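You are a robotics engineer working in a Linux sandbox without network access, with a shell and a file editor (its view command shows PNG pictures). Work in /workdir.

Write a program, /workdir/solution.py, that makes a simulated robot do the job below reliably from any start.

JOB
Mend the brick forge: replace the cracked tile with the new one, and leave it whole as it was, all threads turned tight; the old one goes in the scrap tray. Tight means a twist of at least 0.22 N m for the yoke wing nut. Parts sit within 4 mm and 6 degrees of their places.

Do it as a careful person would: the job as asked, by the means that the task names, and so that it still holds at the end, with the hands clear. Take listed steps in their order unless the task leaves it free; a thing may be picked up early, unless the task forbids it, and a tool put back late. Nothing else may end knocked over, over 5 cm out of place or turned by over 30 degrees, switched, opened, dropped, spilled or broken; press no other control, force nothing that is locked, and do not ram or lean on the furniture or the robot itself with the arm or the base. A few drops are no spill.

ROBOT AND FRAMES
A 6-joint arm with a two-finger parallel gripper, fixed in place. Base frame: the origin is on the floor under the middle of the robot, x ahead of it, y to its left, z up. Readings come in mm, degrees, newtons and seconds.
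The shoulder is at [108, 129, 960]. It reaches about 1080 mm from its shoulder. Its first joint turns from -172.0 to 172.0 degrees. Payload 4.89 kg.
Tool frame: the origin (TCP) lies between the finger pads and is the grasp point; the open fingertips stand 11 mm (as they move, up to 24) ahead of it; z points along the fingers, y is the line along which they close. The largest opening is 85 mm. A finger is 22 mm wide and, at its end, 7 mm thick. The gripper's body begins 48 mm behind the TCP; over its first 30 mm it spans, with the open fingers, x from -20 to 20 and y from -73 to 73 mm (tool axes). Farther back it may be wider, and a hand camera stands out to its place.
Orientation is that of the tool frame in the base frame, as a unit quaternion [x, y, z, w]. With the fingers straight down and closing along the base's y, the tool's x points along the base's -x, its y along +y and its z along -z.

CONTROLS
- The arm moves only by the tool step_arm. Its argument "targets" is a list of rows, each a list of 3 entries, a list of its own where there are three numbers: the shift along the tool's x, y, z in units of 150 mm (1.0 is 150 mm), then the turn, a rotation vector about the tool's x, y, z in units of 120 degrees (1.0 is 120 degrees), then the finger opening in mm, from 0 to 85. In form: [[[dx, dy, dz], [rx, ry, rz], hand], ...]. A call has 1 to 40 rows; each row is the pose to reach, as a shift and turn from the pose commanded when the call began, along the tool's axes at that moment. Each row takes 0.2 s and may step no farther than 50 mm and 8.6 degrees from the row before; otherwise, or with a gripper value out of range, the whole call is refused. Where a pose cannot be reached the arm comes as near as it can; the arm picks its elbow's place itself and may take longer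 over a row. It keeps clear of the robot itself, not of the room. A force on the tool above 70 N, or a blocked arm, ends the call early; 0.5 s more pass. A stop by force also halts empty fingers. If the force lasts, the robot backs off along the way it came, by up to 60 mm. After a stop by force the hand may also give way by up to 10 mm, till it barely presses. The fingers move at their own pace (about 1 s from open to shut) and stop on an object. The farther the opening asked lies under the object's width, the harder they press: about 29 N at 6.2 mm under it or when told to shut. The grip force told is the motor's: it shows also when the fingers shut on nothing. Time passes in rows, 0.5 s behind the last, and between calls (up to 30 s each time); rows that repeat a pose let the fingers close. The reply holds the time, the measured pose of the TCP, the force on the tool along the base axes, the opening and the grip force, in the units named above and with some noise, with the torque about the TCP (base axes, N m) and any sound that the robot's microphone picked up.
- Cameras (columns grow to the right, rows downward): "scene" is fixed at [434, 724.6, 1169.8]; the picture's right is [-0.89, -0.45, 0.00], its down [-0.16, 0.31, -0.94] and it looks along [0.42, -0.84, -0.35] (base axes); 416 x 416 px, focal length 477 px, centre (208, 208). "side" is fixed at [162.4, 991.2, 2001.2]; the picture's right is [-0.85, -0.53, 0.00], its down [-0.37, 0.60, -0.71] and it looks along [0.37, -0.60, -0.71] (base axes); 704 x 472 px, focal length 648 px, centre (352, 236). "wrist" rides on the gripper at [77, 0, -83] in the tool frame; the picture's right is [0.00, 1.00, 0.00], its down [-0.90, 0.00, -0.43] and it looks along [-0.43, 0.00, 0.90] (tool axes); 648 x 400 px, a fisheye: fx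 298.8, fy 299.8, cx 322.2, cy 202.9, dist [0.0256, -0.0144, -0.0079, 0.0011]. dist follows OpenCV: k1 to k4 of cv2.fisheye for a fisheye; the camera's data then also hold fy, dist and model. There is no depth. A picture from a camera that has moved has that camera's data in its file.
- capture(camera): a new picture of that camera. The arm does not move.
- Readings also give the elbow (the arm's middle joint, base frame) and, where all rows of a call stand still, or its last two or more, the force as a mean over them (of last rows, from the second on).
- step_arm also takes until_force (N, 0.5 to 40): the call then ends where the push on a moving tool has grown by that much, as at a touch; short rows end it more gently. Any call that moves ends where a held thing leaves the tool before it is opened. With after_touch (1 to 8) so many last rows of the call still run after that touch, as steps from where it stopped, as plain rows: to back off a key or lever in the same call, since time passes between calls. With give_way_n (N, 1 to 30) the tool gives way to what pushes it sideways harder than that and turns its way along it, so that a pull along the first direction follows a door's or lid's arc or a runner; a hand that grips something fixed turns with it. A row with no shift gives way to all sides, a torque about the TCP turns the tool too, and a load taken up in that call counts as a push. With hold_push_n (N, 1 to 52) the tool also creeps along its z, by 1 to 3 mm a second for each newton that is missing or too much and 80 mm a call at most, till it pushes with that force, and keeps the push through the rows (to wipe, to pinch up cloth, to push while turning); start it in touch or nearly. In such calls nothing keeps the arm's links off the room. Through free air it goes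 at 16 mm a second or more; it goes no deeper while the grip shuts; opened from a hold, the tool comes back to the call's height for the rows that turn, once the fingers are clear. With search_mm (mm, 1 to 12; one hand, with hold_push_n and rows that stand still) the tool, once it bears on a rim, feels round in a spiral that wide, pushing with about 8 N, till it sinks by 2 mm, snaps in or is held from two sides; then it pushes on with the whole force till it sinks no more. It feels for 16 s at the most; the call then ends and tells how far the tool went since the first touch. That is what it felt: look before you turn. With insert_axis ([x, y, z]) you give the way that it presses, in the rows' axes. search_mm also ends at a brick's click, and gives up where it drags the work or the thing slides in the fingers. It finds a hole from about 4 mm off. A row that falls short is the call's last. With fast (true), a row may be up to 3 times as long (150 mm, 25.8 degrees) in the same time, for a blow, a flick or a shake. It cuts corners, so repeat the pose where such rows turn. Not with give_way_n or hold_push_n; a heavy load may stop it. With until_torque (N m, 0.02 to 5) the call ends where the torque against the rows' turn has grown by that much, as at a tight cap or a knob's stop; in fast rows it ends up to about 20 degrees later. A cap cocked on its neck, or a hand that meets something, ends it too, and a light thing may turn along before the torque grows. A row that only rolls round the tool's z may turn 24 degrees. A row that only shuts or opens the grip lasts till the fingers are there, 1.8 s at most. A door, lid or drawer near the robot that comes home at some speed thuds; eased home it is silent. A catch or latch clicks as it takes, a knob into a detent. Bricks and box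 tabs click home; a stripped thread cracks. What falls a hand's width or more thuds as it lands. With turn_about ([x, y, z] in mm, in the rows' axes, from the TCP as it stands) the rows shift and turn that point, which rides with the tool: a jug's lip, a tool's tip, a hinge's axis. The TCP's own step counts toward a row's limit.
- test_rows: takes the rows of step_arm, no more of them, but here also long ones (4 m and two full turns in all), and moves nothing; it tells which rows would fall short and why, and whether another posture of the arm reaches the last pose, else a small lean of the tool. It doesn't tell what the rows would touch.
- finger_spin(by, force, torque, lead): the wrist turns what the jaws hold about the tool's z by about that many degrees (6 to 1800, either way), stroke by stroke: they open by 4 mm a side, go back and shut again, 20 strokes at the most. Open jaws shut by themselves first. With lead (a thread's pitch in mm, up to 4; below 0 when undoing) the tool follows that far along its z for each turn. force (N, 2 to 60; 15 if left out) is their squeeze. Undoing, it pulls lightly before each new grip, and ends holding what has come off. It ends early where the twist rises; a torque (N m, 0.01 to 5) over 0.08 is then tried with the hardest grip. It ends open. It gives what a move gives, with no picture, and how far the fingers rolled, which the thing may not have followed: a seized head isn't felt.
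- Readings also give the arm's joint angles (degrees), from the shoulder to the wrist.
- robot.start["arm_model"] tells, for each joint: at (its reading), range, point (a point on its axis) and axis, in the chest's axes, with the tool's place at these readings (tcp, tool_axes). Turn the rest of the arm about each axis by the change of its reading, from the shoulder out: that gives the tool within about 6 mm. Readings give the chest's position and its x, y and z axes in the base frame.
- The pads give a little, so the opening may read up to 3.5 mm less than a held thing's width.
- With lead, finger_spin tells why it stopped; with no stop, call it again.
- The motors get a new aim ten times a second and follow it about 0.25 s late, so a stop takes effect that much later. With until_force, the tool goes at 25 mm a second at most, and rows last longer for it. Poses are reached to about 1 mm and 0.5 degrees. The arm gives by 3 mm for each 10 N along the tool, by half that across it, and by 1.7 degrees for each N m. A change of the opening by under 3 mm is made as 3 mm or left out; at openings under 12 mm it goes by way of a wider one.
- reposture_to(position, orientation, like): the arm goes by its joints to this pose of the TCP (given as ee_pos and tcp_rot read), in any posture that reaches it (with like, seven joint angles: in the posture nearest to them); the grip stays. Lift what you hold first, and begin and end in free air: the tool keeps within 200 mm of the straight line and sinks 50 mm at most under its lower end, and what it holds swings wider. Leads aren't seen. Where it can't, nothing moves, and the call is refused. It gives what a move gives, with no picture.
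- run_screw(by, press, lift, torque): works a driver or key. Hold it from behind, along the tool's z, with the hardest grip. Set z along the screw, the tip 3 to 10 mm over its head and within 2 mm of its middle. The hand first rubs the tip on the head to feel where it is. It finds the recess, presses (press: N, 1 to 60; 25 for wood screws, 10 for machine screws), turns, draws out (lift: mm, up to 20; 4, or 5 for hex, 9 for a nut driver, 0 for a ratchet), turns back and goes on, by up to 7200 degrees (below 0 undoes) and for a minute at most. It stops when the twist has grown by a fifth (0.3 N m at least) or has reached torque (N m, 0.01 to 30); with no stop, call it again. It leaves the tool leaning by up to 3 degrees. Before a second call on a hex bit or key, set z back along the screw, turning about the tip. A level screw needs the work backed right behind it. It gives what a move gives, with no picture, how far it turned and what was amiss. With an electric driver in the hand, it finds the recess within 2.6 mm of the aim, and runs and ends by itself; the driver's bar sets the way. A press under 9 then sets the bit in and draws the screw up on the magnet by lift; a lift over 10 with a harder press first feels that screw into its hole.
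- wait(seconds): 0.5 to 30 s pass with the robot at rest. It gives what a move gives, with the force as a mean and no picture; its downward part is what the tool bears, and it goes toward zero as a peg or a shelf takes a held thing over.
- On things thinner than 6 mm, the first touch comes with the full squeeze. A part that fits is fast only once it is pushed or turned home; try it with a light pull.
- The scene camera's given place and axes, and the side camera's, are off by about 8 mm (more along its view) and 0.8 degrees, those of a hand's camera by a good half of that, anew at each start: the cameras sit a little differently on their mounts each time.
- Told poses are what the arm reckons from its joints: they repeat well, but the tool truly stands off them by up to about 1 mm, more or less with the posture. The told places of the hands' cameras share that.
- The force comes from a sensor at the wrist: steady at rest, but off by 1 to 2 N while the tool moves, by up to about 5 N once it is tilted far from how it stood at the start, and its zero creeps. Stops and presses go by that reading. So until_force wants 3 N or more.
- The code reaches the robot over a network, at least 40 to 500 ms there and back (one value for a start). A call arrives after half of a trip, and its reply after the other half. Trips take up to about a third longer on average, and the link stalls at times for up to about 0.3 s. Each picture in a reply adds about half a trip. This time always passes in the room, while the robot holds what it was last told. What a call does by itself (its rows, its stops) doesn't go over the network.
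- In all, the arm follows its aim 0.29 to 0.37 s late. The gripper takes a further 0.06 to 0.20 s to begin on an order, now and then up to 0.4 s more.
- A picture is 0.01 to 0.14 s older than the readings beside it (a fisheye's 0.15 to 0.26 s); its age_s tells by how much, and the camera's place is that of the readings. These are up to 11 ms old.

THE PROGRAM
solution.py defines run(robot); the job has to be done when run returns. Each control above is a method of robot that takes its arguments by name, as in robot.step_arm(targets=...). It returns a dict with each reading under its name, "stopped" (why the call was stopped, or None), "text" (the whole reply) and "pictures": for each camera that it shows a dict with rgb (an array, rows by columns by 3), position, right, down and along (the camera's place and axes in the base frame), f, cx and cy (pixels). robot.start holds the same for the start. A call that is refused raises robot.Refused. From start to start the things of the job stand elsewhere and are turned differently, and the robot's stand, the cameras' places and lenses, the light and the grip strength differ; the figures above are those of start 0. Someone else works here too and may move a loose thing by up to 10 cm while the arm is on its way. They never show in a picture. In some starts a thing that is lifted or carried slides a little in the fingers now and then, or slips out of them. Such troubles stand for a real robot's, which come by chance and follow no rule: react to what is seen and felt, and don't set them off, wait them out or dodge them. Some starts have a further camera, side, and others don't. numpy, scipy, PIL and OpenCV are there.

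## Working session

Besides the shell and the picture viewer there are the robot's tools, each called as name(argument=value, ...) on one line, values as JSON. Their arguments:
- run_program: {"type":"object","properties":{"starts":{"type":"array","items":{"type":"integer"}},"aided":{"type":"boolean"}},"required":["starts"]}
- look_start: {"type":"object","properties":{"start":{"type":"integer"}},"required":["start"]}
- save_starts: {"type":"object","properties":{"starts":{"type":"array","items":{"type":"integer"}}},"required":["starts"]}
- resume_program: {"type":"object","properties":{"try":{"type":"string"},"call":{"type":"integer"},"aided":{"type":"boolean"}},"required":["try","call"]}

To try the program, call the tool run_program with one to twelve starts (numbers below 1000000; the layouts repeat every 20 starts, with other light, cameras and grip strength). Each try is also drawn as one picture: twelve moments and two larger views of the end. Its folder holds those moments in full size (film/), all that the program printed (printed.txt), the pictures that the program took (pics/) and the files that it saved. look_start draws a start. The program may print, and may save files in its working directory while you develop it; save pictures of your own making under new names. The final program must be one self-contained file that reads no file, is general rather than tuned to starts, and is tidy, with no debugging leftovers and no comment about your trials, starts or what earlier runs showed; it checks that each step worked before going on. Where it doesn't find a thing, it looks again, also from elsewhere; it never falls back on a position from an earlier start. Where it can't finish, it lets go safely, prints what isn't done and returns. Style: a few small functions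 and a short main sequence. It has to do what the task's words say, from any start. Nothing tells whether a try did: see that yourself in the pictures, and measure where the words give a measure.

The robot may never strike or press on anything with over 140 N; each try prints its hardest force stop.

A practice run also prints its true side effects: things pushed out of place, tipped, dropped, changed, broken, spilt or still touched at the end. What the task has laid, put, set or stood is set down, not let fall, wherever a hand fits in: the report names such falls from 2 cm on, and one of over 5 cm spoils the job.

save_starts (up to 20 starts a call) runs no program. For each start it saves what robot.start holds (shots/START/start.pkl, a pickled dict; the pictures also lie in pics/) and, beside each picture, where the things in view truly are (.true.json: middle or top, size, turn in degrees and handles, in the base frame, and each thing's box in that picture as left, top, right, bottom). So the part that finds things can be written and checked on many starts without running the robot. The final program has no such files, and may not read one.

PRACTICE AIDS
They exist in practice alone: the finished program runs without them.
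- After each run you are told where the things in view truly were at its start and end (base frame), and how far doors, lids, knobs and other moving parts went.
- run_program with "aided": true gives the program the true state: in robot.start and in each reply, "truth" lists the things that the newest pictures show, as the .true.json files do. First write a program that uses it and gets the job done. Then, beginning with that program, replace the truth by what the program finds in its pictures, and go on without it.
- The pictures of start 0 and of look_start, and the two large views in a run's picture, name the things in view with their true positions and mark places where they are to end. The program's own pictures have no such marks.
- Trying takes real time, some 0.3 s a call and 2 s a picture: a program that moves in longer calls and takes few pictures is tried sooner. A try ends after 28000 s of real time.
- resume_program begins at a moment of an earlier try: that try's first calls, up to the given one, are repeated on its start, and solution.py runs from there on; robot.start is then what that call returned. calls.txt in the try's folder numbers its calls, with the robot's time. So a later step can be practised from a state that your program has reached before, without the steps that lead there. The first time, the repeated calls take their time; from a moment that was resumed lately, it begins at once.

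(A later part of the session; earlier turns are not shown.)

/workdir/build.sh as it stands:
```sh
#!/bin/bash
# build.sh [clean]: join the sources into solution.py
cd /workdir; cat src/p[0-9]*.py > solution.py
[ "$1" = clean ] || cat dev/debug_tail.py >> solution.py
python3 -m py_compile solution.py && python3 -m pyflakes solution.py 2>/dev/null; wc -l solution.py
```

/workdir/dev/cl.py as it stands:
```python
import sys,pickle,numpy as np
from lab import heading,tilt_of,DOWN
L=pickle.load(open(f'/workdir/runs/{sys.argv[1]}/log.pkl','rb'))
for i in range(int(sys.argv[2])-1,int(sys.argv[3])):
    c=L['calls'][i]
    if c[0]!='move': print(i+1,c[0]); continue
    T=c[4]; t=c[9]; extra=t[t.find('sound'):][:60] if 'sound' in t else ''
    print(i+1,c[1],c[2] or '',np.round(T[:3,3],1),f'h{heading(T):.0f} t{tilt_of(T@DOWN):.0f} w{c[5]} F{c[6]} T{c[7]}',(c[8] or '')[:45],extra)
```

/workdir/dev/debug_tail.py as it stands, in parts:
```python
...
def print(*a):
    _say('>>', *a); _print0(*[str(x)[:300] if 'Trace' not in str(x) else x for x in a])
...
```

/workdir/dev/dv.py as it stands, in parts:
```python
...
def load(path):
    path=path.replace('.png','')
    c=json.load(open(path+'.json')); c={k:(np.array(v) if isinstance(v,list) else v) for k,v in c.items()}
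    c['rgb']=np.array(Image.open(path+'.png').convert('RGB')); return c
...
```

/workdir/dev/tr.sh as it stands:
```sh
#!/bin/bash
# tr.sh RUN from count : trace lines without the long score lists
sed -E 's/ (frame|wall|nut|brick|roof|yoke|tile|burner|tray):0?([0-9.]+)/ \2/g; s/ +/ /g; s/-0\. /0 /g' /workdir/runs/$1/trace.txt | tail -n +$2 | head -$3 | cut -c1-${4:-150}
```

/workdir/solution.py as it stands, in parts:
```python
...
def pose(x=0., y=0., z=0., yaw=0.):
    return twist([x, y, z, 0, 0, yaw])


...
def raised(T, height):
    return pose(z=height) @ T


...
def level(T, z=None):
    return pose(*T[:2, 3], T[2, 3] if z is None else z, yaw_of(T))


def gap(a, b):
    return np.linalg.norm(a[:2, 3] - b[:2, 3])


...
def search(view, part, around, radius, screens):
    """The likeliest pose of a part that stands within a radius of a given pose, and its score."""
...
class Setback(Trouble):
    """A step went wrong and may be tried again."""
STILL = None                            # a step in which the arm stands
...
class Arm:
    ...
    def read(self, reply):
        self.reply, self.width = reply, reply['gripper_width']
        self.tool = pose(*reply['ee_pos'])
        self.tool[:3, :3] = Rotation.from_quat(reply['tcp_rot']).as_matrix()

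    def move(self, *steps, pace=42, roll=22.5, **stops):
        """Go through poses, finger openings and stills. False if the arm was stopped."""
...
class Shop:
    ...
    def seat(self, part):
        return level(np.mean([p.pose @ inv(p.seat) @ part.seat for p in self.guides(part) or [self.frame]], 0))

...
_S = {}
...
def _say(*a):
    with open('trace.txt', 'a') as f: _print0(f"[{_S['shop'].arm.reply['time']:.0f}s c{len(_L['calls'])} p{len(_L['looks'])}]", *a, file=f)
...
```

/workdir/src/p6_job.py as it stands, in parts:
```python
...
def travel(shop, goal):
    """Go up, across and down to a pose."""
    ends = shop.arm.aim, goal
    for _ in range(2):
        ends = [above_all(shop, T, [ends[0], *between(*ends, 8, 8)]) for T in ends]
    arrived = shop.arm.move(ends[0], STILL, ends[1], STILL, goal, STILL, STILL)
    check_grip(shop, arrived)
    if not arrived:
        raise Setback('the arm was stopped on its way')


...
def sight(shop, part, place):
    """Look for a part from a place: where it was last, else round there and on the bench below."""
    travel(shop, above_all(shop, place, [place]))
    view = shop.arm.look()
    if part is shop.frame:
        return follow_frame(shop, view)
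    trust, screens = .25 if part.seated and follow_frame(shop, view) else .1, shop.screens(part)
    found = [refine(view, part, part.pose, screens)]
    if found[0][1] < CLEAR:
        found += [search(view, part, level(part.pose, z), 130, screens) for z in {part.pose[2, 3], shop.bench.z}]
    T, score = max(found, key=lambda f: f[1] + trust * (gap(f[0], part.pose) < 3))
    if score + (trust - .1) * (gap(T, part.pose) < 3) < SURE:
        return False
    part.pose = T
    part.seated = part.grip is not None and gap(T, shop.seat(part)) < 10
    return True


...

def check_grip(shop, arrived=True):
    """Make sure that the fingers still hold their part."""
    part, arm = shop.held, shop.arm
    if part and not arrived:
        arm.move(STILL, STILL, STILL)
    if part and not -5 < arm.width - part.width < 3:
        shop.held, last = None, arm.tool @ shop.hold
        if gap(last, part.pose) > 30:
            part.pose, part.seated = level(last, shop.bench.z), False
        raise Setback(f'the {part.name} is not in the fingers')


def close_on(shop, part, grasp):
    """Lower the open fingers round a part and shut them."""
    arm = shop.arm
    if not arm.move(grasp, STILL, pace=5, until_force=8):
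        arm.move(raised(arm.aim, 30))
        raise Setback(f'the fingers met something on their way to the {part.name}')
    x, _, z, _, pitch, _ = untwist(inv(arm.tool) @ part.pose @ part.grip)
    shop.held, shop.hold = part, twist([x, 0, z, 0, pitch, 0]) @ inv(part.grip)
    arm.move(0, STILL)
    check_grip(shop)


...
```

run_program(starts=[30,42,43,44,45,46,47,48,49,51,58,59], aided=true)

```text
start 30: the program ran to its end; ended at 1517 s after 611 calls; force stops 0; side effects: none; picture: runs/018_start30/film.png
truly, at the start (base frame, mm): brick forge frame middle [851.0, -65.0, 818.0], turned -95.0 degrees; new tile middle [761.0, 141.0, 750.0], turned -99.0 degrees; stepped wall brick middle [866.0, -105.0, 806.0], turned -95.0 degrees; stepped wall brick middle [872.0, -27.0, 806.0], turned 85.0 degrees; roof brick middle [869.0, -66.0, 876.0], turned -95.0 degrees; clamp yoke middle [869.0, -66.0, 879.0], turned -95.0 degrees; gas burner tube middle [869.0, -66.0, 935.0], turned -95.0 degrees; yoke wing nut middle [875.0, 14.0, 886.0], turned -95.0 degrees; yoke wing nut middle [862.0, -146.0, 886.0], turned -95.0 degrees; cracked tile middle [869.0, -66.0, 776.0], turned -95.0 degrees; scrap tray top [810.0, -285.0, 744.0], turned -90.0 degrees
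truly, at the end (base frame, mm): brick forge frame middle [851.0, -65.0, 818.0], turned -94.0 degrees; new tile middle [868.0, -65.0, 776.0], turned -94.0 degrees; stepped wall brick middle [865.0, -105.0, 806.0], turned -94.0 degrees; stepped wall brick middle [871.0, -26.0, 806.0], turned 86.0 degrees; roof brick middle [869.0, -66.0, 876.0], turned -94.0 degrees; clamp yoke middle [869.0, -65.0, 879.0], turned -95.0 degrees; gas burner tube middle [869.0, -66.0, 935.0], turned -95.0 degrees; yoke wing nut middle [875.0, 14.0, 886.0], turned -176.0 degrees; yoke wing nut middle [862.0, -146.0, 886.0], turned -113.0 degrees; cracked tile middle [811.0, -285.0, 754.0], turned -90.0 degrees; scrap tray top [810.0, -285.0, 744.0], turned -90.0 degrees
The forge is mended.

start 42: the program ran to its end; ended at 1397 s after 604 calls; force stops 0; side effects: none; picture: runs/018_start42/film.png
truly, at the start (base frame, mm): brick forge frame middle [729.0, -10.0, 818.0], turned -122.0 degrees; new tile middle [779.0, 224.0, 750.0], turned -6.0 degrees; stepped wall brick middle [724.0, -52.0, 806.0], turned -122.0 degrees; stepped wall brick middle [765.0, 14.0, 806.0], turned 58.0 degrees; roof brick middle [744.0, -19.0, 876.0], turned -122.0 degrees; clamp yoke middle [744.0, -19.0, 879.0], turned -122.0 degrees; gas burner tube middle [744.0, -19.0, 935.0], turned -122.0 degrees; yoke wing nut middle [786.0, 49.0, 886.0], turned -122.0 degrees; yoke wing nut middle [702.0, -87.0, 886.0], turned -122.0 degrees; cracked tile middle [744.0, -19.0, 776.0], turned -122.0 degrees; scrap tray top [810.0, -235.0, 744.0], turned -90.0 degrees; coarse slip stone middle [665.0, 455.0, 746.0], turned 0.0 degrees; fine bench stone middle [710.0, 455.0, 761.0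], turned -90.0 degrees; brass wire brush middle [724.0, 365.0, 746.0], turned -180.0 degrees; medium slip stone middle [665.0, 590.0, 746.0], turned 0.0 degrees; coarse bench stone middle [710.0, 590.0, 761.0], turned -90.0 degrees
truly, at the end (base frame, mm): brick forge frame middle [729.0, -10.0, 818.0], turned -122.0 degrees; new tile middle [745.0, -19.0, 776.0], turned -122.0 degrees; stepped wall brick middle [723.0, -52.0, 806.0], turned -122.0 degrees; stepped wall brick middle [764.0, 15.0, 806.0], turned 58.0 degrees; roof brick middle [744.0, -19.0, 876.0], turned -122.0 degrees; clamp yoke middle [743.0, -19.0, 879.0], turned -121.0 degrees; gas burner tube middle [744.0, -19.0, 935.0], turned -122.0 degrees; yoke wing nut middle [786.0, 49.0, 886.0], turned -11.0 degrees; yoke wing nut middle [702.0, -87.0, 886.0], turned 34.0 degrees; cracked tile middle [809.0, -234.0, 754.0], turned -90.0 degrees; scrap tray top [810.0, -235.0, 744.0], turned -90.0 degrees
The forge is mended.

start 43: the program ran to its end; ended at 1426 s after 625 calls; force stops 0; side effects: none; picture: runs/018_start43/film.png
truly, at the start (base frame, mm): brick forge frame middle [793.0, -20.0, 818.0], turned -76.0 degrees; new tile middle [761.0, 174.0, 750.0], turned -98.0 degrees; stepped wall brick middle [819.0, -53.0, 806.0], turned -76.0 degrees; stepped wall brick middle [801.0, 22.0, 806.0], turned 104.0 degrees; roof brick middle [810.0, -15.0, 876.0], turned -76.0 degrees; clamp yoke middle [810.0, -15.0, 879.0], turned -76.0 degrees; gas burner tube middle [810.0, -15.0, 935.0], turned -76.0 degrees; yoke wing nut middle [791.0, 62.0, 886.0], turned -76.0 degrees; yoke wing nut middle [829.0, -93.0, 886.0], turned -76.0 degrees; cracked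 tile middle [810.0, -15.0, 776.0], turned -76.0 degrees; scrap tray top [810.0, -285.0, 744.0], turned -90.0 degrees
truly, at the end (base frame, mm): brick forge frame middle [792.0, -19.0, 818.0], turned -76.0 degrees; new tile middle [809.0, -16.0, 776.0], turned -76.0 degrees; stepped wall brick middle [818.0, -54.0, 806.0], turned -76.0 degrees; stepped wall brick middle [799.0, 23.0, 806.0], turned 104.0 degrees; roof brick middle [810.0, -15.0, 876.0], turned -76.0 degrees; clamp yoke middle [809.0, -15.0, 879.0], turned -76.0 degrees; gas burner tube middle [809.0, -15.0, 935.0], turned -77.0 degrees; yoke wing nut middle [791.0, 62.0, 886.0], turned -159.0 degrees; yoke wing nut middle [828.0, -93.0, 886.0], turned -101.0 degrees; cracked tile middle [811.0, -286.0, 754.0], turned -90.0 degrees; scrap tray top [810.0, -285.0, 744.0], turned -90.0 degrees
Trying again: the yoke is not in the fingers.
The forge is mended.

start 44: the program ran to its end; ended at 1452 s after 629 calls; force stops 0; side effects: none; picture: runs/018_start44/film.png
truly, at the start (base frame, mm): brick forge frame middle [798.0, 31.0, 818.0], turned -90.0 degrees; new tile middle [876.0, 285.0, 750.0], turned -22.0 degrees; stepped wall brick middle [815.0, -8.0, 806.0], turned -90.0 degrees; stepped wall brick middle [815.0, 70.0, 806.0], turned 90.0 degrees; roof brick middle [815.0, 31.0, 876.0], turned -90.0 degrees; clamp yoke middle [815.0, 31.0, 879.0], turned -90.0 degrees; gas burner tube middle [815.0, 31.0, 935.0], turned -90.0 degrees; yoke wing nut middle [816.0, 111.0, 886.0], turned -90.0 degrees; yoke wing nut middle [815.0, -49.0, 886.0], turned -90.0 degrees; cracked tile middle [815.0, 31.0, 776.0], turned -90.0 degrees; scrap tray top [760.0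, -185.0, 744.0], turned -90.0 degrees
truly, at the end (base frame, mm): brick forge frame middle [797.0, 31.0, 818.0], turned -90.0 degrees; new tile middle [815.0, 31.0, 776.0], turned -90.0 degrees; stepped wall brick middle [814.0, -8.0, 806.0], turned -90.0 degrees; stepped wall brick middle [815.0, 70.0, 806.0], turned 90.0 degrees; roof brick middle [816.0, 31.0, 876.0], turned -90.0 degrees; clamp yoke middle [816.0, 30.0, 879.0], turned -90.0 degrees; gas burner tube middle [815.0, 31.0, 935.0], turned -90.0 degrees; yoke wing nut middle [815.0, 111.0, 886.0], turned -173.0 degrees; yoke wing nut middle [814.0, -49.0, 886.0], turned -109.0 degrees; cracked tile middle [762.0, -186.0, 754.0], turned -90.0 degrees; scrap tray top [760.0, -185.0, 744.0], turned -90.0 degrees; scrap tray middle [760.0, -185.0, 755.0], turned -90.0 degrees
The forge is mended.

start 45: the program ran to its end; ended at 467 s after 181 calls; force stops 0; side effects: kiln roof on the floor; kiln burner on the floor; picture: runs/018_start45/film.png
truly, at the start (base frame, mm): brick forge frame middle [770.0, 145.0, 818.0], turned -69.0 degrees; new tile middle [767.0, 402.0, 750.0], turned 135.0 degrees; stepped wall brick middle [800.0, 115.0, 806.0], turned -69.0 degrees; stepped wall brick middle [772.0, 188.0, 806.0], turned 111.0 degrees; roof brick middle [786.0, 151.0, 876.0], turned -69.0 degrees; clamp yoke middle [786.0, 151.0, 879.0], turned -69.0 degrees; gas burner tube middle [786.0, 151.0, 935.0], turned -69.0 degrees; yoke wing nut middle [758.0, 226.0, 886.0], turned -69.0 degrees; yoke wing nut middle [815.0, 77.0, 886.0], turned -69.0 degrees; cracked tile middle [786.0, 151.0, 776.0], turned -69.0 degrees; scrap tray top [710.0, -85.0, 744.0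], turned -90.0 degrees; fire extinguisher middle [799.0, -375.0, 859.0], turned 180.0 degrees
truly, at the end (base frame, mm): brick forge frame middle [770.0, 145.0, 818.0], turned -69.0 degrees; new tile middle [767.0, 402.0, 750.0], turned 135.0 degrees; stepped wall brick middle [800.0, 115.0, 806.0], turned -69.0 degrees; stepped wall brick middle [773.0, 188.0, 806.0], turned 111.0 degrees; back brick middle [843.0, 173.0, 815.0], turned -69.0 degrees; roof brick middle [489.0, -45.0, 33.0], turned 38.0 degrees; clamp yoke middle [543.0, 73.0, 749.0], turned -51.0 degrees; gas burner tube middle [496.0, -243.0, 18.0], turned 42.0 degrees; yoke wing nut middle [699.0, 23.0, 751.0], turned 68.0 degrees; yoke wing nut middle [593.0, 367.0, 751.0], turned 8.0 degrees; cracked tile middle [786.0, 152.0, 776.0], turned -69.0 degrees; scrap tray top [710.0, -85.0, 744.0], turned -90.0 degrees; scrap tray middle [710.0, -85.0, 755.0], turned -90.0 degrees
Trying again: the yoke is not in the fingers.
Stopped: the yoke was not found. Not done: remove the yoke, remove the roof, remove the back brick, remove the right wall, remove the left wall, remove the cracked tile, install the new tile, install the left wall, install the right wall, install the back brick, install the roof, install the yoke, install the left wing nut, install the right

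start 46: the program ran to its end; ended at 1434 s after 607 calls; force stops 0; side effects: none; picture: runs/018_start46/film.png
truly, at the start (base frame, mm): brick forge frame middle [775.0, 109.0, 818.0], turned -87.0 degrees; new tile middle [884.0, 330.0, 750.0], turned 74.0 degrees; stepped wall brick middle [794.0, 70.0, 806.0], turned -87.0 degrees; stepped wall brick middle [791.0, 148.0, 806.0], turned 93.0 degrees; back brick middle [853.0, 112.0, 815.0], turned -87.0 degrees; roof brick middle [793.0, 109.0, 876.0], turned -87.0 degrees; clamp yoke middle [793.0, 109.0, 879.0], turned -87.0 degrees; gas burner tube middle [793.0, 109.0, 935.0], turned -87.0 degrees; yoke wing nut middle [789.0, 189.0, 886.0], turned -87.0 degrees; yoke wing nut middle [796.0, 29.0, 886.0], turned -87.0 degrees; cracked tile middle [793.0, 109.0, 776.0], turned -87.0 degrees; scrap tray top [810.0, -135.0, 744.0], turned -90.0 degrees
truly, at the end (base frame, mm): brick forge frame middle [774.0, 109.0, 818.0], turned -88.0 degrees; new tile middle [792.0, 110.0, 776.0], turned 92.0 degrees; stepped wall brick middle [793.0, 70.0, 806.0], turned -87.0 degrees; stepped wall brick middle [790.0, 149.0, 806.0], turned 93.0 degrees; back brick middle [852.0, 112.0, 815.0], turned -88.0 degrees; roof brick middle [792.0, 110.0, 876.0], turned -88.0 degrees; clamp yoke middle [792.0, 110.0, 879.0], turned -88.0 degrees; gas burner tube middle [792.0, 110.0, 935.0], turned -88.0 degrees; yoke wing nut middle [789.0, 190.0, 886.0], turned -179.0 degrees; yoke wing nut middle [795.0, 30.0, 886.0], turned -104.0 degrees; cracked tile middle [812.0, -135.0, 754.0], turned -90.0 degrees; scrap tray top [810.0, -135.0, 744.0], turned -90.0 degrees; scrap tray middle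 [810.0, -135.0, 755.0], turned -90.0 degrees
The forge is mended.

start 47: the program ran to its end; ended at 1300 s after 611 calls; force stops 0; side effects: none; picture: runs/018_start47/film.png
truly, at the start (base frame, mm): brick forge frame middle [720.0, 1.0, 818.0], turned -101.0 degrees; new tile middle [697.0, 280.0, 750.0], turned -56.0 degrees; stepped wall brick middle [730.0, -41.0, 806.0], turned -101.0 degrees; stepped wall brick middle [745.0, 36.0, 806.0], turned 79.0 degrees; back brick middle [797.0, -14.0, 815.0], turned -101.0 degrees; roof brick middle [738.0, -2.0, 876.0], turned -101.0 degrees; clamp yoke middle [738.0, -2.0, 879.0], turned -101.0 degrees; gas burner tube middle [737.0, -2.0, 935.0], turned -101.0 degrees; yoke wing nut middle [753.0, 76.0, 886.0], turned -101.0 degrees; yoke wing nut middle [723.0, -81.0, 886.0], turned -101.0 degrees; cracked tile middle [738.0, -2.0, 776.0], turned -101.0 degrees; scrap tray top [660.0, -185.0, 744.0], turned -90.0 degrees; scrap tray middle [660.0, -185.0, 755.0], turned -90.0 degrees; brass wire brush middle [574.0, 415.0, 746.0], turned -180.0 degrees
truly, at the end (base frame, mm): brick forge frame middle [720.0, 1.0, 818.0], turned -101.0 degrees; new tile middle [737.0, -2.0, 776.0], turned -101.0 degrees; stepped wall brick middle [729.0, -41.0, 806.0], turned -101.0 degrees; stepped wall brick middle [745.0, 37.0, 806.0], turned 79.0 degrees; back brick middle [797.0, -14.0, 815.0], turned -101.0 degrees; roof brick middle [738.0, -3.0, 876.0], turned -101.0 degrees; clamp yoke middle [737.0, -2.0, 879.0], turned -101.0 degrees; gas burner tube middle [738.0, -2.0, 935.0], turned -101.0 degrees; yoke wing nut middle [753.0, 76.0, 886.0], turned -143.0 degrees; yoke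 wing nut middle [723.0, -81.0, 886.0], turned -150.0 degrees; cracked tile middle [661.0, -185.0, 754.0], turned -90.0 degrees; scrap tray top [660.0, -185.0, 744.0], turned -90.0 degrees; scrap tray middle [660.0, -185.0, 755.0], turned -90.0 degrees
The forge is mended.

start 48: the program ran to its end; ended at 1324 s after 629 calls; force stops 0; side effects: none; picture: runs/018_start48/film.png
truly, at the start (base frame, mm): brick forge frame middle [773.0, -40.0, 818.0], turned -96.0 degrees; new tile middle [772.0, 208.0, 750.0], turned -25.0 degrees; stepped wall brick middle [786.0, -81.0, 806.0], turned -96.0 degrees; stepped wall brick middle [794.0, -3.0, 806.0], turned 84.0 degrees; roof brick middle [790.0, -42.0, 876.0], turned -96.0 degrees; clamp yoke middle [790.0, -42.0, 879.0], turned -96.0 degrees; gas burner tube middle [790.0, -42.0, 935.0], turned -96.0 degrees; yoke wing nut middle [799.0, 37.0, 886.0], turned -96.0 degrees; yoke wing nut middle [781.0, -122.0, 886.0], turned -96.0 degrees; cracked tile middle [790.0, -42.0, 776.0], turned -96.0 degrees; scrap tray top [760.0, -235.0, 744.0], turned -90.0 degrees; scrap tray middle [760.0, -235.0, 755.0], turned -90.0 degrees
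truly, at the end (base frame, mm): brick forge frame middle [772.0, -40.0, 818.0], turned -96.0 degrees; new tile middle [790.0, -41.0, 776.0], turned -96.0 degrees; stepped wall brick middle [785.0, -81.0, 806.0], turned -96.0 degrees; stepped wall brick middle [793.0, -2.0, 806.0], turned 84.0 degrees; roof brick middle [790.0, -41.0, 876.0], turned -96.0 degrees; clamp yoke middle [789.0, -42.0, 879.0], turned -96.0 degrees; gas burner tube middle [791.0, -41.0, 935.0], turned -99.0 degrees; yoke wing nut middle [798.0, 38.0, 886.0], turned 170.0 degrees; yoke wing nut middle [781.0, -121.0, 886.0], turned -118.0 degrees; cracked tile middle [763.0, -235.0, 754.0], turned -90.0 degrees; scrap tray top [760.0, -235.0, 744.0], turned -90.0 degrees
Trying again: the new tile is not in the fingers.
Trying again: the yoke is not in the fingers.
The forge is mended.

start 49: the program ran to its end; ended at 1376 s after 614 calls; force stops 0; side effects: none; picture: runs/018_start49/film.png
truly, at the start (base frame, mm): brick forge frame middle [799.0, 133.0, 818.0], turned -90.0 degrees; new tile middle [820.0, 392.0, 750.0], turned -173.0 degrees; stepped wall brick middle [817.0, 94.0, 806.0], turned -90.0 degrees; stepped wall brick middle [817.0, 172.0, 806.0], turned 90.0 degrees; roof brick middle [817.0, 133.0, 876.0], turned -90.0 degrees; clamp yoke middle [817.0, 133.0, 879.0], turned -90.0 degrees; gas burner tube middle [817.0, 133.0, 935.0], turned -90.0 degrees; yoke wing nut middle [817.0, 213.0, 886.0], turned -90.0 degrees; yoke wing nut middle [817.0, 53.0, 886.0], turned -90.0 degrees; cracked tile middle [817.0, 133.0, 776.0], turned -90.0 degrees; scrap tray top [760.0, -85.0, 744.0], turned -90.0 degrees; fire extinguisher middle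 [849.0, -375.0, 859.0], turned 180.0 degrees; scrap tray middle [760.0, -85.0, 755.0], turned -90.0 degrees
truly, at the end (base frame, mm): brick forge frame middle [799.0, 133.0, 818.0], turned -90.0 degrees; new tile middle [817.0, 133.0, 776.0], turned -90.0 degrees; stepped wall brick middle [817.0, 93.0, 806.0], turned -90.0 degrees; stepped wall brick middle [816.0, 172.0, 806.0], turned 90.0 degrees; roof brick middle [817.0, 133.0, 876.0], turned -90.0 degrees; clamp yoke middle [817.0, 133.0, 879.0], turned -90.0 degrees; gas burner tube middle [817.0, 133.0, 935.0], turned -90.0 degrees; yoke wing nut middle [817.0, 213.0, 886.0], turned -141.0 degrees; yoke wing nut middle [817.0, 53.0, 886.0], turned 58.0 degrees; cracked tile middle [764.0, -87.0, 754.0], turned -90.0 degrees; scrap tray top [760.0, -85.0, 744.0], turned -90.0 degrees; scrap tray middle [760.0, -85.0, 755.0], turned -90.0 degrees
Trying again: the right wing nut has moved.
The forge is mended.

start 51: the program ran to its end; ended at 1408 s after 601 calls; force stops 0; side effects: none; picture: runs/018_start51/film.png
truly, at the start (base frame, mm): brick forge frame middle [837.0, -17.0, 818.0], turned -106.0 degrees; new tile middle [823.0, 228.0, 750.0], turned 90.0 degrees; stepped wall brick middle [843.0, -60.0, 806.0], turned -106.0 degrees; stepped wall brick middle [865.0, 15.0, 806.0], turned 74.0 degrees; roof brick middle [854.0, -22.0, 876.0], turned -106.0 degrees; clamp yoke middle [854.0, -22.0, 879.0], turned -106.0 degrees; gas burner tube middle [854.0, -22.0, 935.0], turned -106.0 degrees; yoke wing nut middle [876.0, 55.0, 886.0], turned -106.0 degrees; yoke wing nut middle [832.0, -99.0, 886.0], turned -106.0 degrees; cracked tile middle [854.0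, -22.0, 776.0], turned -106.0 degrees; scrap tray top [810.0, -235.0, 744.0], turned -90.0 degrees
truly, at the end (base frame, mm): brick forge frame middle [837.0, -17.0, 818.0], turned -106.0 degrees; new tile middle [853.0, -22.0, 776.0], turned 74.0 degrees; stepped wall brick middle [842.0, -60.0, 806.0], turned -106.0 degrees; stepped wall brick middle [864.0, 16.0, 806.0], turned 74.0 degrees; roof brick middle [854.0, -22.0, 876.0], turned -106.0 degrees; clamp yoke middle [854.0, -22.0, 879.0], turned -106.0 degrees; gas burner tube middle [854.0, -22.0, 935.0], turned -106.0 degrees; yoke wing nut middle [876.0, 55.0, 886.0], turned -14.0 degrees; yoke wing nut middle [832.0, -99.0, 886.0], turned 60.0 degrees; cracked tile middle [811.0, -235.0, 754.0], turned -90.0 degrees; scrap tray top [810.0, -235.0, 744.0], turned -90.0 degrees
The forge is mended.

start 58: the program ran to its end; ended at 1314 s after 607 calls; force stops 0; side effects: none; picture: runs/018_start58/film.png
truly, at the start (base frame, mm): brick forge frame middle [852.0, 41.0, 818.0], turned -87.0 degrees; new tile middle [855.0, 259.0, 750.0], turned -57.0 degrees; stepped wall brick middle [871.0, 3.0, 806.0], turned -87.0 degrees; stepped wall brick middle [867.0, 81.0, 806.0], turned 93.0 degrees; roof brick middle [869.0, 42.0, 876.0], turned -87.0 degrees; clamp yoke middle [869.0, 42.0, 879.0], turned -87.0 degrees; gas burner tube middle [869.0, 42.0, 935.0], turned -87.0 degrees; yoke wing nut middle [865.0, 122.0, 886.0], turned -87.0 degrees; yoke wing nut middle [874.0, -38.0, 886.0], turned -87.0 degrees; cracked tile middle [869.0, 42.0, 776.0], turned -87.0 degrees; scrap tray top [810.0, -185.0, 744.0], turned -90.0 degrees
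truly, at the end (base frame, mm): brick forge frame middle [851.0, 41.0, 818.0], turned -87.0 degrees; new tile middle [869.0, 43.0, 776.0], turned -87.0 degrees; stepped wall brick middle [870.0, 3.0, 806.0], turned -87.0 degrees; stepped wall brick middle [865.0, 82.0, 806.0], turned 93.0 degrees; roof brick middle [869.0, 43.0, 876.0], turned -86.0 degrees; clamp yoke middle [869.0, 42.0, 879.0], turned -87.0 degrees; gas burner tube middle [869.0, 43.0, 935.0], turned -86.0 degrees; yoke wing nut middle [863.0, 122.0, 886.0], turned -163.0 degrees; yoke wing nut middle [873.0, -38.0, 886.0], turned -93.0 degrees; cracked tile middle [812.0, -185.0, 754.0], turned -90.0 degrees; scrap tray top [810.0, -185.0, 744.0], turned -90.0 degrees
The forge is mended.

start 59: the program ran to its end; ended at 1330 s after 620 calls; force stops 0; side effects: none; picture: runs/018_start59/film.png
truly, at the start (base frame, mm): brick forge frame middle [864.0, -60.0, 818.0], turned -61.0 degrees; new tile middle [838.0, 198.0, 750.0], turned 21.0 degrees; stepped wall brick middle [898.0, -85.0, 806.0], turned -61.0 degrees; stepped wall brick middle [860.0, -17.0, 806.0], turned 119.0 degrees; roof brick middle [879.0, -51.0, 876.0], turned -61.0 degrees; clamp yoke middle [879.0, -51.0, 879.0], turned -61.0 degrees; gas burner tube middle [879.0, -51.0, 935.0], turned -61.0 degrees; yoke wing nut middle [840.0, 19.0, 886.0], turned -61.0 degrees; yoke wing nut middle [918.0, -121.0, 886.0], turned -61.0 degrees; cracked tile middle [879.0, -51.0, 776.0], turned -61.0 degrees; scrap tray top [860.0, -285.0, 744.0], turned -90.0 degrees
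truly, at the end (base frame, mm): brick forge frame middle [864.0, -60.0, 818.0], turned -61.0 degrees; new tile middle [880.0, -51.0, 776.0], turned 119.0 degrees; stepped wall brick middle [898.0, -86.0, 806.0], turned -61.0 degrees; stepped wall brick middle [859.0, -17.0, 806.0], turned 119.0 degrees; roof brick middle [879.0, -51.0, 876.0], turned -60.0 degrees; clamp yoke middle [879.0, -51.0, 879.0], turned -61.0 degrees; gas burner tube middle [879.0, -51.0, 935.0], turned -61.0 degrees; yoke wing nut middle [840.0, 19.0, 886.0], turned -142.0 degrees; yoke wing nut middle [918.0, -121.0, 886.0], turned -85.0 degrees; cracked tile middle [860.0, -286.0, 754.0], turned -90.0 degrees; scrap tray top [860.0, -285.0, 744.0], turned -90.0 degrees
The forge is mended.
```

```bash
cd /workdir && ./dev/tr.sh 018_start45 14 30 200; python3 dev/cl.py 018_start45 163 176
```

```text
[392s c150 p13] unscrewed, w 16.8
[398s c153 p14] hover left wing nut [83. 48. 57. 81. 85. 84. 83. 48. 49. 48. 34. 33. 45. 23. 29. 26. 25. 46. 54. 49. 31. 32. 27. 24. 87. 85. 80. 86. 80. 76. 80. 50. 42.] hold[-0.2 -0.1 -0.1 0.1 0.4 1.
[408s c156 p14] lower 0.6 off[ 0.6 -0.1 0.6 -0.1] F[-0.4 0.1 0.7]
[414s c160 p15] see left wing nut .48 .91 moved[ 0.1 0.1 0. -7.4]
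[422s c162 p16] see yoke .99 .95 moved[-0.5 0 -0.1 0 ] seat[ 0.1 -0.3 -0.1 0. ] frame[ 0.5 -0.3 0. -0.1]
[434s c168 p16] >> Trying again: the yoke is not in the fingers.
[438s c171 p17] see yoke NO .74 .17 .17 .15 moved[-0.2 -0.6 0. 0.2] seat[ 0.1 -0.3 -0.1 0. ] frame[0.2 0.6 0. 0.2]
[443s c173 p18] see yoke NO .21 .14 .18 .14 .06 .11 .26 .18 .26 .25 moved[0 0 0. 0.] seat[ 0.1 -0.3 -0.1 0. ] frame[ 0. 0. 0. -0.]
[448s c175 p19] see yoke NO .00 .12 .12 .19 .00 .22 .08 .13 .19 .11 moved[ 0. 0 0. 0.] seat[ 0.1 -0.3 -0.1 0. ] frame[ 0. 0. 0. -0.]
[453s c177 p20] see yoke NO .39 .25 .16 .19 .02 .12 .19 .21 .19 moved[0. 0. 0. 0.] seat[ 0.1 -0.3 -0.1 0. ] frame[ 0. 0. 0. -0.]
[458s c179 p21] see yoke NO .30 .21 .19 .18 .11 .03 .11 .17 .21 .19 .18 moved[ 0. 0 0. 0.] seat[ 0.1 -0.3 -0.1 0. ] frame[ 0. 0. 0. -0.]
[458s c179 p21] >> Stopped: the yoke was not found. Not done: remove the yoke, remove the roof, remove the back brick, remove the right wall, remove the left wall, remove the cracked tile, install the
[466s c181 p21] !! None | time: 466.4 ee_pos: [599.7, 0.6, 1120.6] tcp_rot: [0.0, 1.0, 0.002, -0.001] contact_force: [0.2, 0.4, 0.3] ft_torque: [-0.03, 0.04, -0.01] gripper_width: 84.8 grip_force: 0.1
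163 1  [794.3 128.8 997.6] h-69 t0 w61.6 F[-0.4, 0.1, 0.2] T[0.0, -0.05, -0.03]  
164 8  [786.  152.2 930.7] h-69 t0 w61.6 F[-0.2, -0.2, 0.4] T[0.03, 0.0, -0.01]  
165 9 {'until_force': 8} [786.1 152.  894.7] h-69 t0 w61.6 F[0.2, 0.0, 1.3] T[0.02, 0.03, -0.02]  
166 2  [786.  152.  894.9] h-69 t0 w46.1 F[-0.4, -0.1, 1.1] T[0.03, -0.05, -0.02]  
167 10 {'until_force': 18} [785.8 151.9 919.3] h-69 t0 w30.1 F[-1.3, -0.4, 0.7] T[0.08, -0.12, -0.04] stopped in row 6: the held thing left the too 
168 3  [785.8 152.  919.3] h-69 t0 w30.1 F[0.0, 0.0, 0.1] T[0.03, -0.03, -0.02]  
169 3  [786.  152.4 948.5] h-69 t0 w30.1 F[-0.4, -0.1, -8.0] T[0.02, -0.03, -0.02]  
170 8  [795.4 128.3 997.6] h-69 t0 w30.1 F[-0.2, 0.3, -7.5] T[-0.02, -0.02, -0.01]  
171 look
172 9  [ 795.5  128.3 1107.7] h-69 t0 w30.1 F[-0.4, 0.2, -7.6] T[-0.01, -0.06, -0.03]  
173 look
174 9  [ 795.8  238.4 1087.7] h-69 t0 w30.1 F[-0.3, 0.1, -7.1] T[0.03, -0.04, -0.02]  
175 look
176 12  [ 795.3   18.8 1087.8] h-69 t0 w30.1 F[-0.2, 0.5, -7.0] T[-0.05, -0.02, -0.02]  
```

View /workdir/runs/018_start45/film.png

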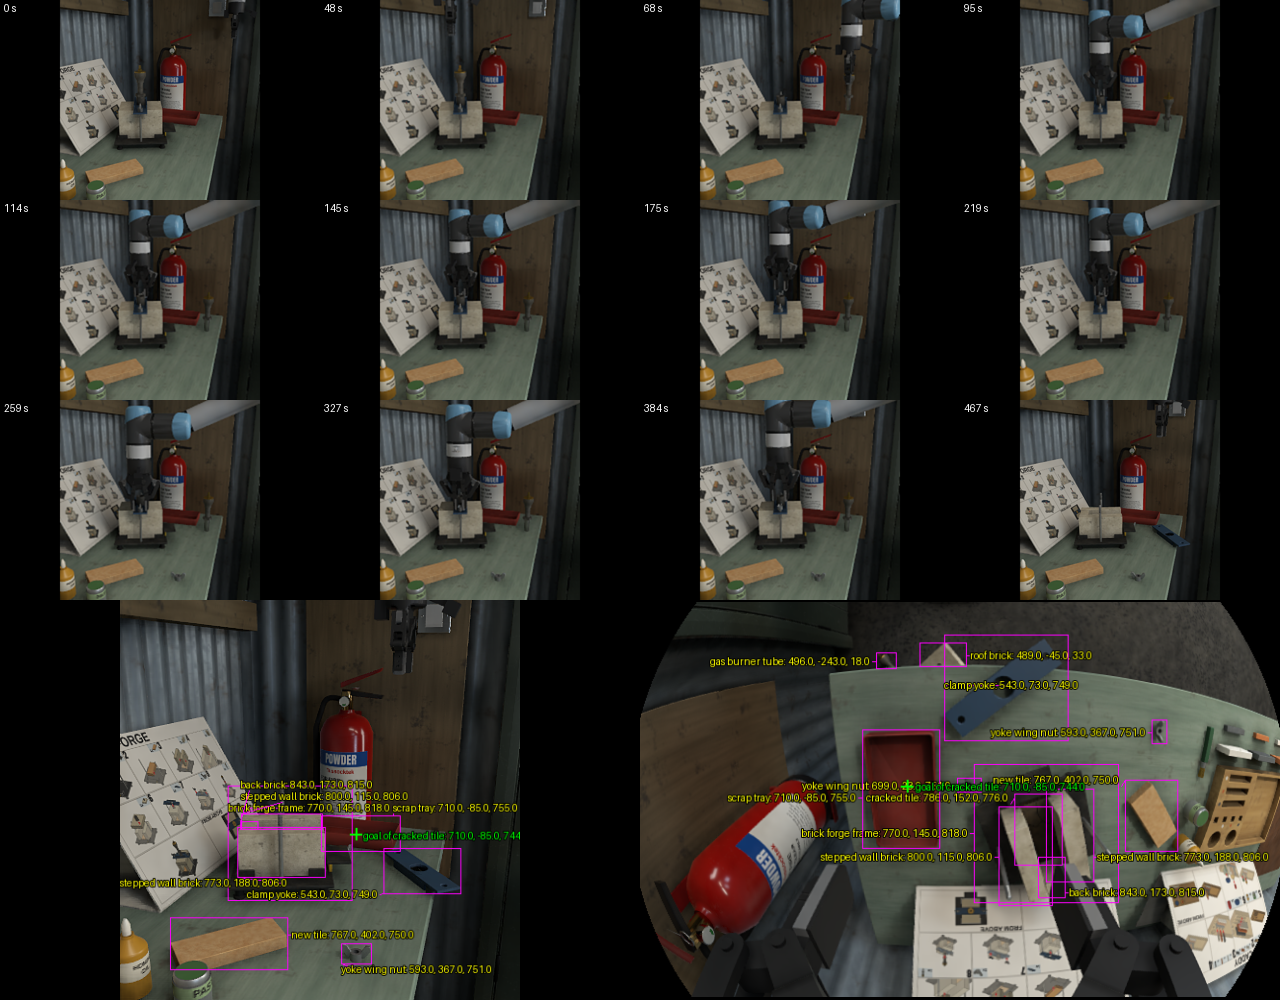

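```bash
cd /workdir && cat > dev/slips.py <<'E'
import pickle,glob,sys,re,numpy as np
for g in sys.argv[1:]:
  for d in sorted(glob.glob('/workdir/runs/'+g)):
    try: L=pickle.load(open(d+'/log.pkl','rb')); C=L['calls']
    except Exception: continue
    for i,c in enumerate(C):
        if c[0]=='move' and c[8] and 'left the tool' in c[8]:
            j=max(k for k in range(i) if C[k][0]=='move' and C[k][3][1]==0 and (C[k-1][0]!='move' or C[k-1][3][1]>0))
            name=[s for s in L['steps'] if s and s[0]<=i][-1]
            print(d.split('/')[-1],name[2],name[1],'c',i+1,'after grip',f'{c[10]-C[j][10]:.1f}s',(c[4][:3,3]-C[j][4][:3,3]).round(),'w',c[5],C[i+1][5] if C[i+1][0]=='move' else '', re.findall(r'sound[^\n]*|thud[^\n]*',c[9])[:1])
E
python3 dev/slips.py '01[2-8]_*'; grep -h "see" runs/018_*/trace.txt | grep -v seat | awk '{ if (match($0,/moved\[[^]]*\]/)) { s=substr($0,RSTART+6,RLENGTH-7); n=split(s,a," "); if (sqrt(a[1]^2+a[2]^2)>1.8 || /NO/) print substr($0,1,150) } }'; grep -B3 -A6 "has moved" runs/018_start49/trace.txt | cut -c1-170
```

```text
014_start7 park right wing nut c 89 after grip 9.8s [-202.  294.   32.] w 0.0 0.0 ['thud']
014_start7 park back brick c 267 after grip 56.2s [ 259. -268.  -24.] w 47.2 44.9 []
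014_start7 park back brick c 274 after grip 68.2s [ 255. -272.  -25.] w 46.8 44.9 []
014_start7 park back brick c 283 after grip 84.4s [ 268. -274.  -26.] w 47.5 44.9 []
014_start7 park back brick c 290 after grip 96.4s [ 271. -275.  -26.] w 46.8 44.9 []
014_start7 park back brick c 297 after grip 108.6s [ 270. -274.  -26.] w 47.2 44.9 []
016_start11 install new tile c 310 after grip 12.6s [-31. 250. 119.] w 8.0 0.0 []
016_start15 remove back brick c 332 after grip 2.6s [ 94. -13.  27.] w 0.0 0.0 ['thud']
017_start15 remove roof c 184 after grip 2.9s [ 4. 10. 78.] w 0.0 0.0 []
017_start19 remove burner c 20 after grip 7.8s [-136.  312.  -25.] w 8.9 0.0 ['thud']
017_start19 install new tile c 274 after grip 3.6s [  1.   0. 161.] w 21.5 0.0 []
017_start34 install yoke c 346 after grip 2.9s [ -0.  -0. 153.] w 11.5 0.0 []
018_start43 install yoke c 358 after grip 3.3s [  0.   1. 181.] w 2.9 0.0 []
018_start45 remove yoke c 167 after grip 1.7s [-0. -0. 24.] w 30.1 30.1 []
018_start48 install new tile c 265 after grip 3.1s [  0.   0. 135.] w 0.9 0.0 []
018_start48 install yoke c 361 after grip 3.0s [  0.   0. 172.] w 0.0 0.0 []
[647s c258 p34] see new tile tile:1.00 moved[-3.1  0.9  0.2 -0.2]
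[829s c362 p57] see yoke yoke:0.81 yoke:0.50 yoke:0.49 yoke:0.50 yoke:0.50 yoke:0.44 yoke:0.50 moved[-2.8  0.3 -0.1  2.6]
[78s c28 p9] see burner burner:0.83 burner:0.82 burner:0.82 burner:0.82 moved[-1.8  0.2 -0.1 -0. ]
[81s c28 p9] see burner burner:0.88 moved[-2.4  0.5 -0.1 -0. ]
[74s c28 p9] see burner burner:0.89 moved[-2.  -0.3 -0.   0. ]
[613s c269 p36] see new tile tile:1.00 moved[-0.7 -4.   0.1 -6. ]
[781s c365 p58] see yoke yoke:0.93 moved[ 5.6 -0.6 -0.1 -0.2]
[993s c435 p64] see right wing nut nut:0.00 nut:0.85 nut:0.26 nut:0.22 nut:0.84 nut:0.28 nut:0.25 moved[-63.   10.4   0.    1.7]
[1333s c593 p75] see burner NO burner:0.58 burner:0.57 burner:0.57 burner:0.55 burner:0.55 moved[0. 0. 0. 0.]
[524s c224 p27] see right wall wall:1.00 moved[-2.2  0.4 -0.   0. ]
[594s c258 p34] see new tile tile:0.26 tile:1.00 tile:1.00 tile:1.00 tile:1.00 tile:1.00 tile:1.00 moved[-23.   20.   -0.1   1.3]
[985s c430 p62] see left wing nut frame:0.89 nut:0.96 moved[-0. -1.  0. -0.] seat[  -0.9    0.3    0.7 -122.2] frame[ 0.2  0.3  0.  -0.2]
[990s c432 p63] see right wing nut nut:0.94 moved[ 0.1  0.4 -0.  -0.3]
[993s c435 p64] see right wing nut nut:0.00 nut:0.85 nut:0.26 nut:0.22 nut:0.84 nut:0.28 nut:0.25 moved[-63.   10.4   0.    1.7]
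[993s c435 p64] >> Trying again: the right wing nut has moved.
[999s c438 p65] see right wing nut nut:0.92 moved[ 0.5  0.1 -0.  -0.6]
[1002s c441 p66] see right wing nut nut:0.91 moved[ 0.1 -0.2  0.   0.1]
[1014s c446 p67] hover right wing nut [59. 59. 51. 65. 60. 62. 59. 58. 54. 46. 31. 60. 56. 36. 38. 30. 30. 45. 51. 53. 32. 28. 41. 41. 65. 64. 69. 61. 69. 72. 60. 65. 55.
[1014s c446 p67]   frame:0.73[-0.6 -0.6  0.   0.2]
[1020s c449 p67]   lower -0.2 off[ 0.3  0.2 -0.2  0.1] F[-1.1 -0.2  0.3]
[1138s c495 p67]   lifts False
```

```bash
cd /workdir && python3 - <<'E'
p='src/p6_job.py'; s=open(p).read()
old=s[s.index('def check_grip('):s.index('def close_on(')]
new='''def check_grip(shop, arrived=True):
    """Make sure that the fingers still hold their part. If not, set down whatever else they have caught, and open."""
    part, arm = shop.held, shop.arm
    if not part or arrived and -5 < arm.width - part.width < 3:
        return
    arm.move(STILL, STILL, STILL)
    if -5 < arm.width - part.width < 3:
        return
    shop.held, last = None, arm.tool @ shop.hold
    if gap(last, part.pose) > 30:
        part.pose, part.seated = level(last, shop.bench.z), False
    if arm.width > 3:
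        arm.move(raised(arm.aim, shop.bench.z + 15 - arm.aim[2, 3]), pace=4, until_force=6)
    arm.move(part.opening, STILL)
    raise Setback(f'the {part.name} is not in the fingers')


'''
s=s.replace(old,new)
s=s.replace("arrived = shop.arm.move(ends[0], STILL, ends[1], STILL, goal, STILL, STILL)","arrived = shop.arm.move(ends[0], STILL, ends[1], STILL, goal, STILL, STILL, pace=16 if shop.held else 42)")
s=s.replace('''        found += [search(view, part, level(part.pose, z), 130, screens) for z in {part.pose[2, 3], shop.bench.z}]
''','''        heights = {part.pose[2, 3], shop.bench.z, shop.bench.z if part.seat is None else shop.seat(part)[2, 3]}
        found += [search(view, part, level(part.pose, z), 130, screens) for z in heights]
''')
s=s.replace("where it was last, else round there and on the bench below.","where it was last, else round there, on the bench or in the forge.")
open(p,'w').write(s)
E
cat > dev/inject.py <<'E'


# ---- injected drops (development only)
_rng = np.random.default_rng()
_att1, _send1, _trav1 = attempt, Arm.send, travel
def attempt(shop, step, part):
    if 'rng' not in _S:
        _S['rng'] = np.random.default_rng(int(shop.frame.pose[0, 3] * 1000))
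    first = part is shop.burner and step.__name__ == 'remove'
    _S['drop'] = step.__name__ != 'clamp' and _S['rng'].random() < (.08 if part in (shop.burner, *shop.nuts) else .3)
    _att1(shop, step, part)
def travel(shop, goal):
    _S['carry'] = bool(shop.held and _S.get('drop'))
    try: _trav1(shop, goal)
    finally: _S['carry'] = False
def _send(self, rows, **stops):
    if _S.get('carry') and len(rows) > 5:
        shop = _S['shop']; _S['carry'] = _S['drop'] = False
        k = int(_S['rng'].choice([_S['rng'].integers(1, 5), _S['rng'].integers(1, len(rows)), len(rows) - 1]))
        rows = rows + [rows[-1]] * 3
        _send1(self, rows[:k] + [(T, shop.held.width + 8) for T, _ in rows[k:k + 3]], **stops)
        _say('INJECT', shop.held.name, k, len(rows), (self.tool @ shop.hold)[:3, 3])
        return False
    return _send1(self, rows, **stops)
Arm.send = _send
E
./build.sh; cat dev/inject.py >> solution.py; python3 -m py_compile solution.py
```

```text
1182 solution.py
```

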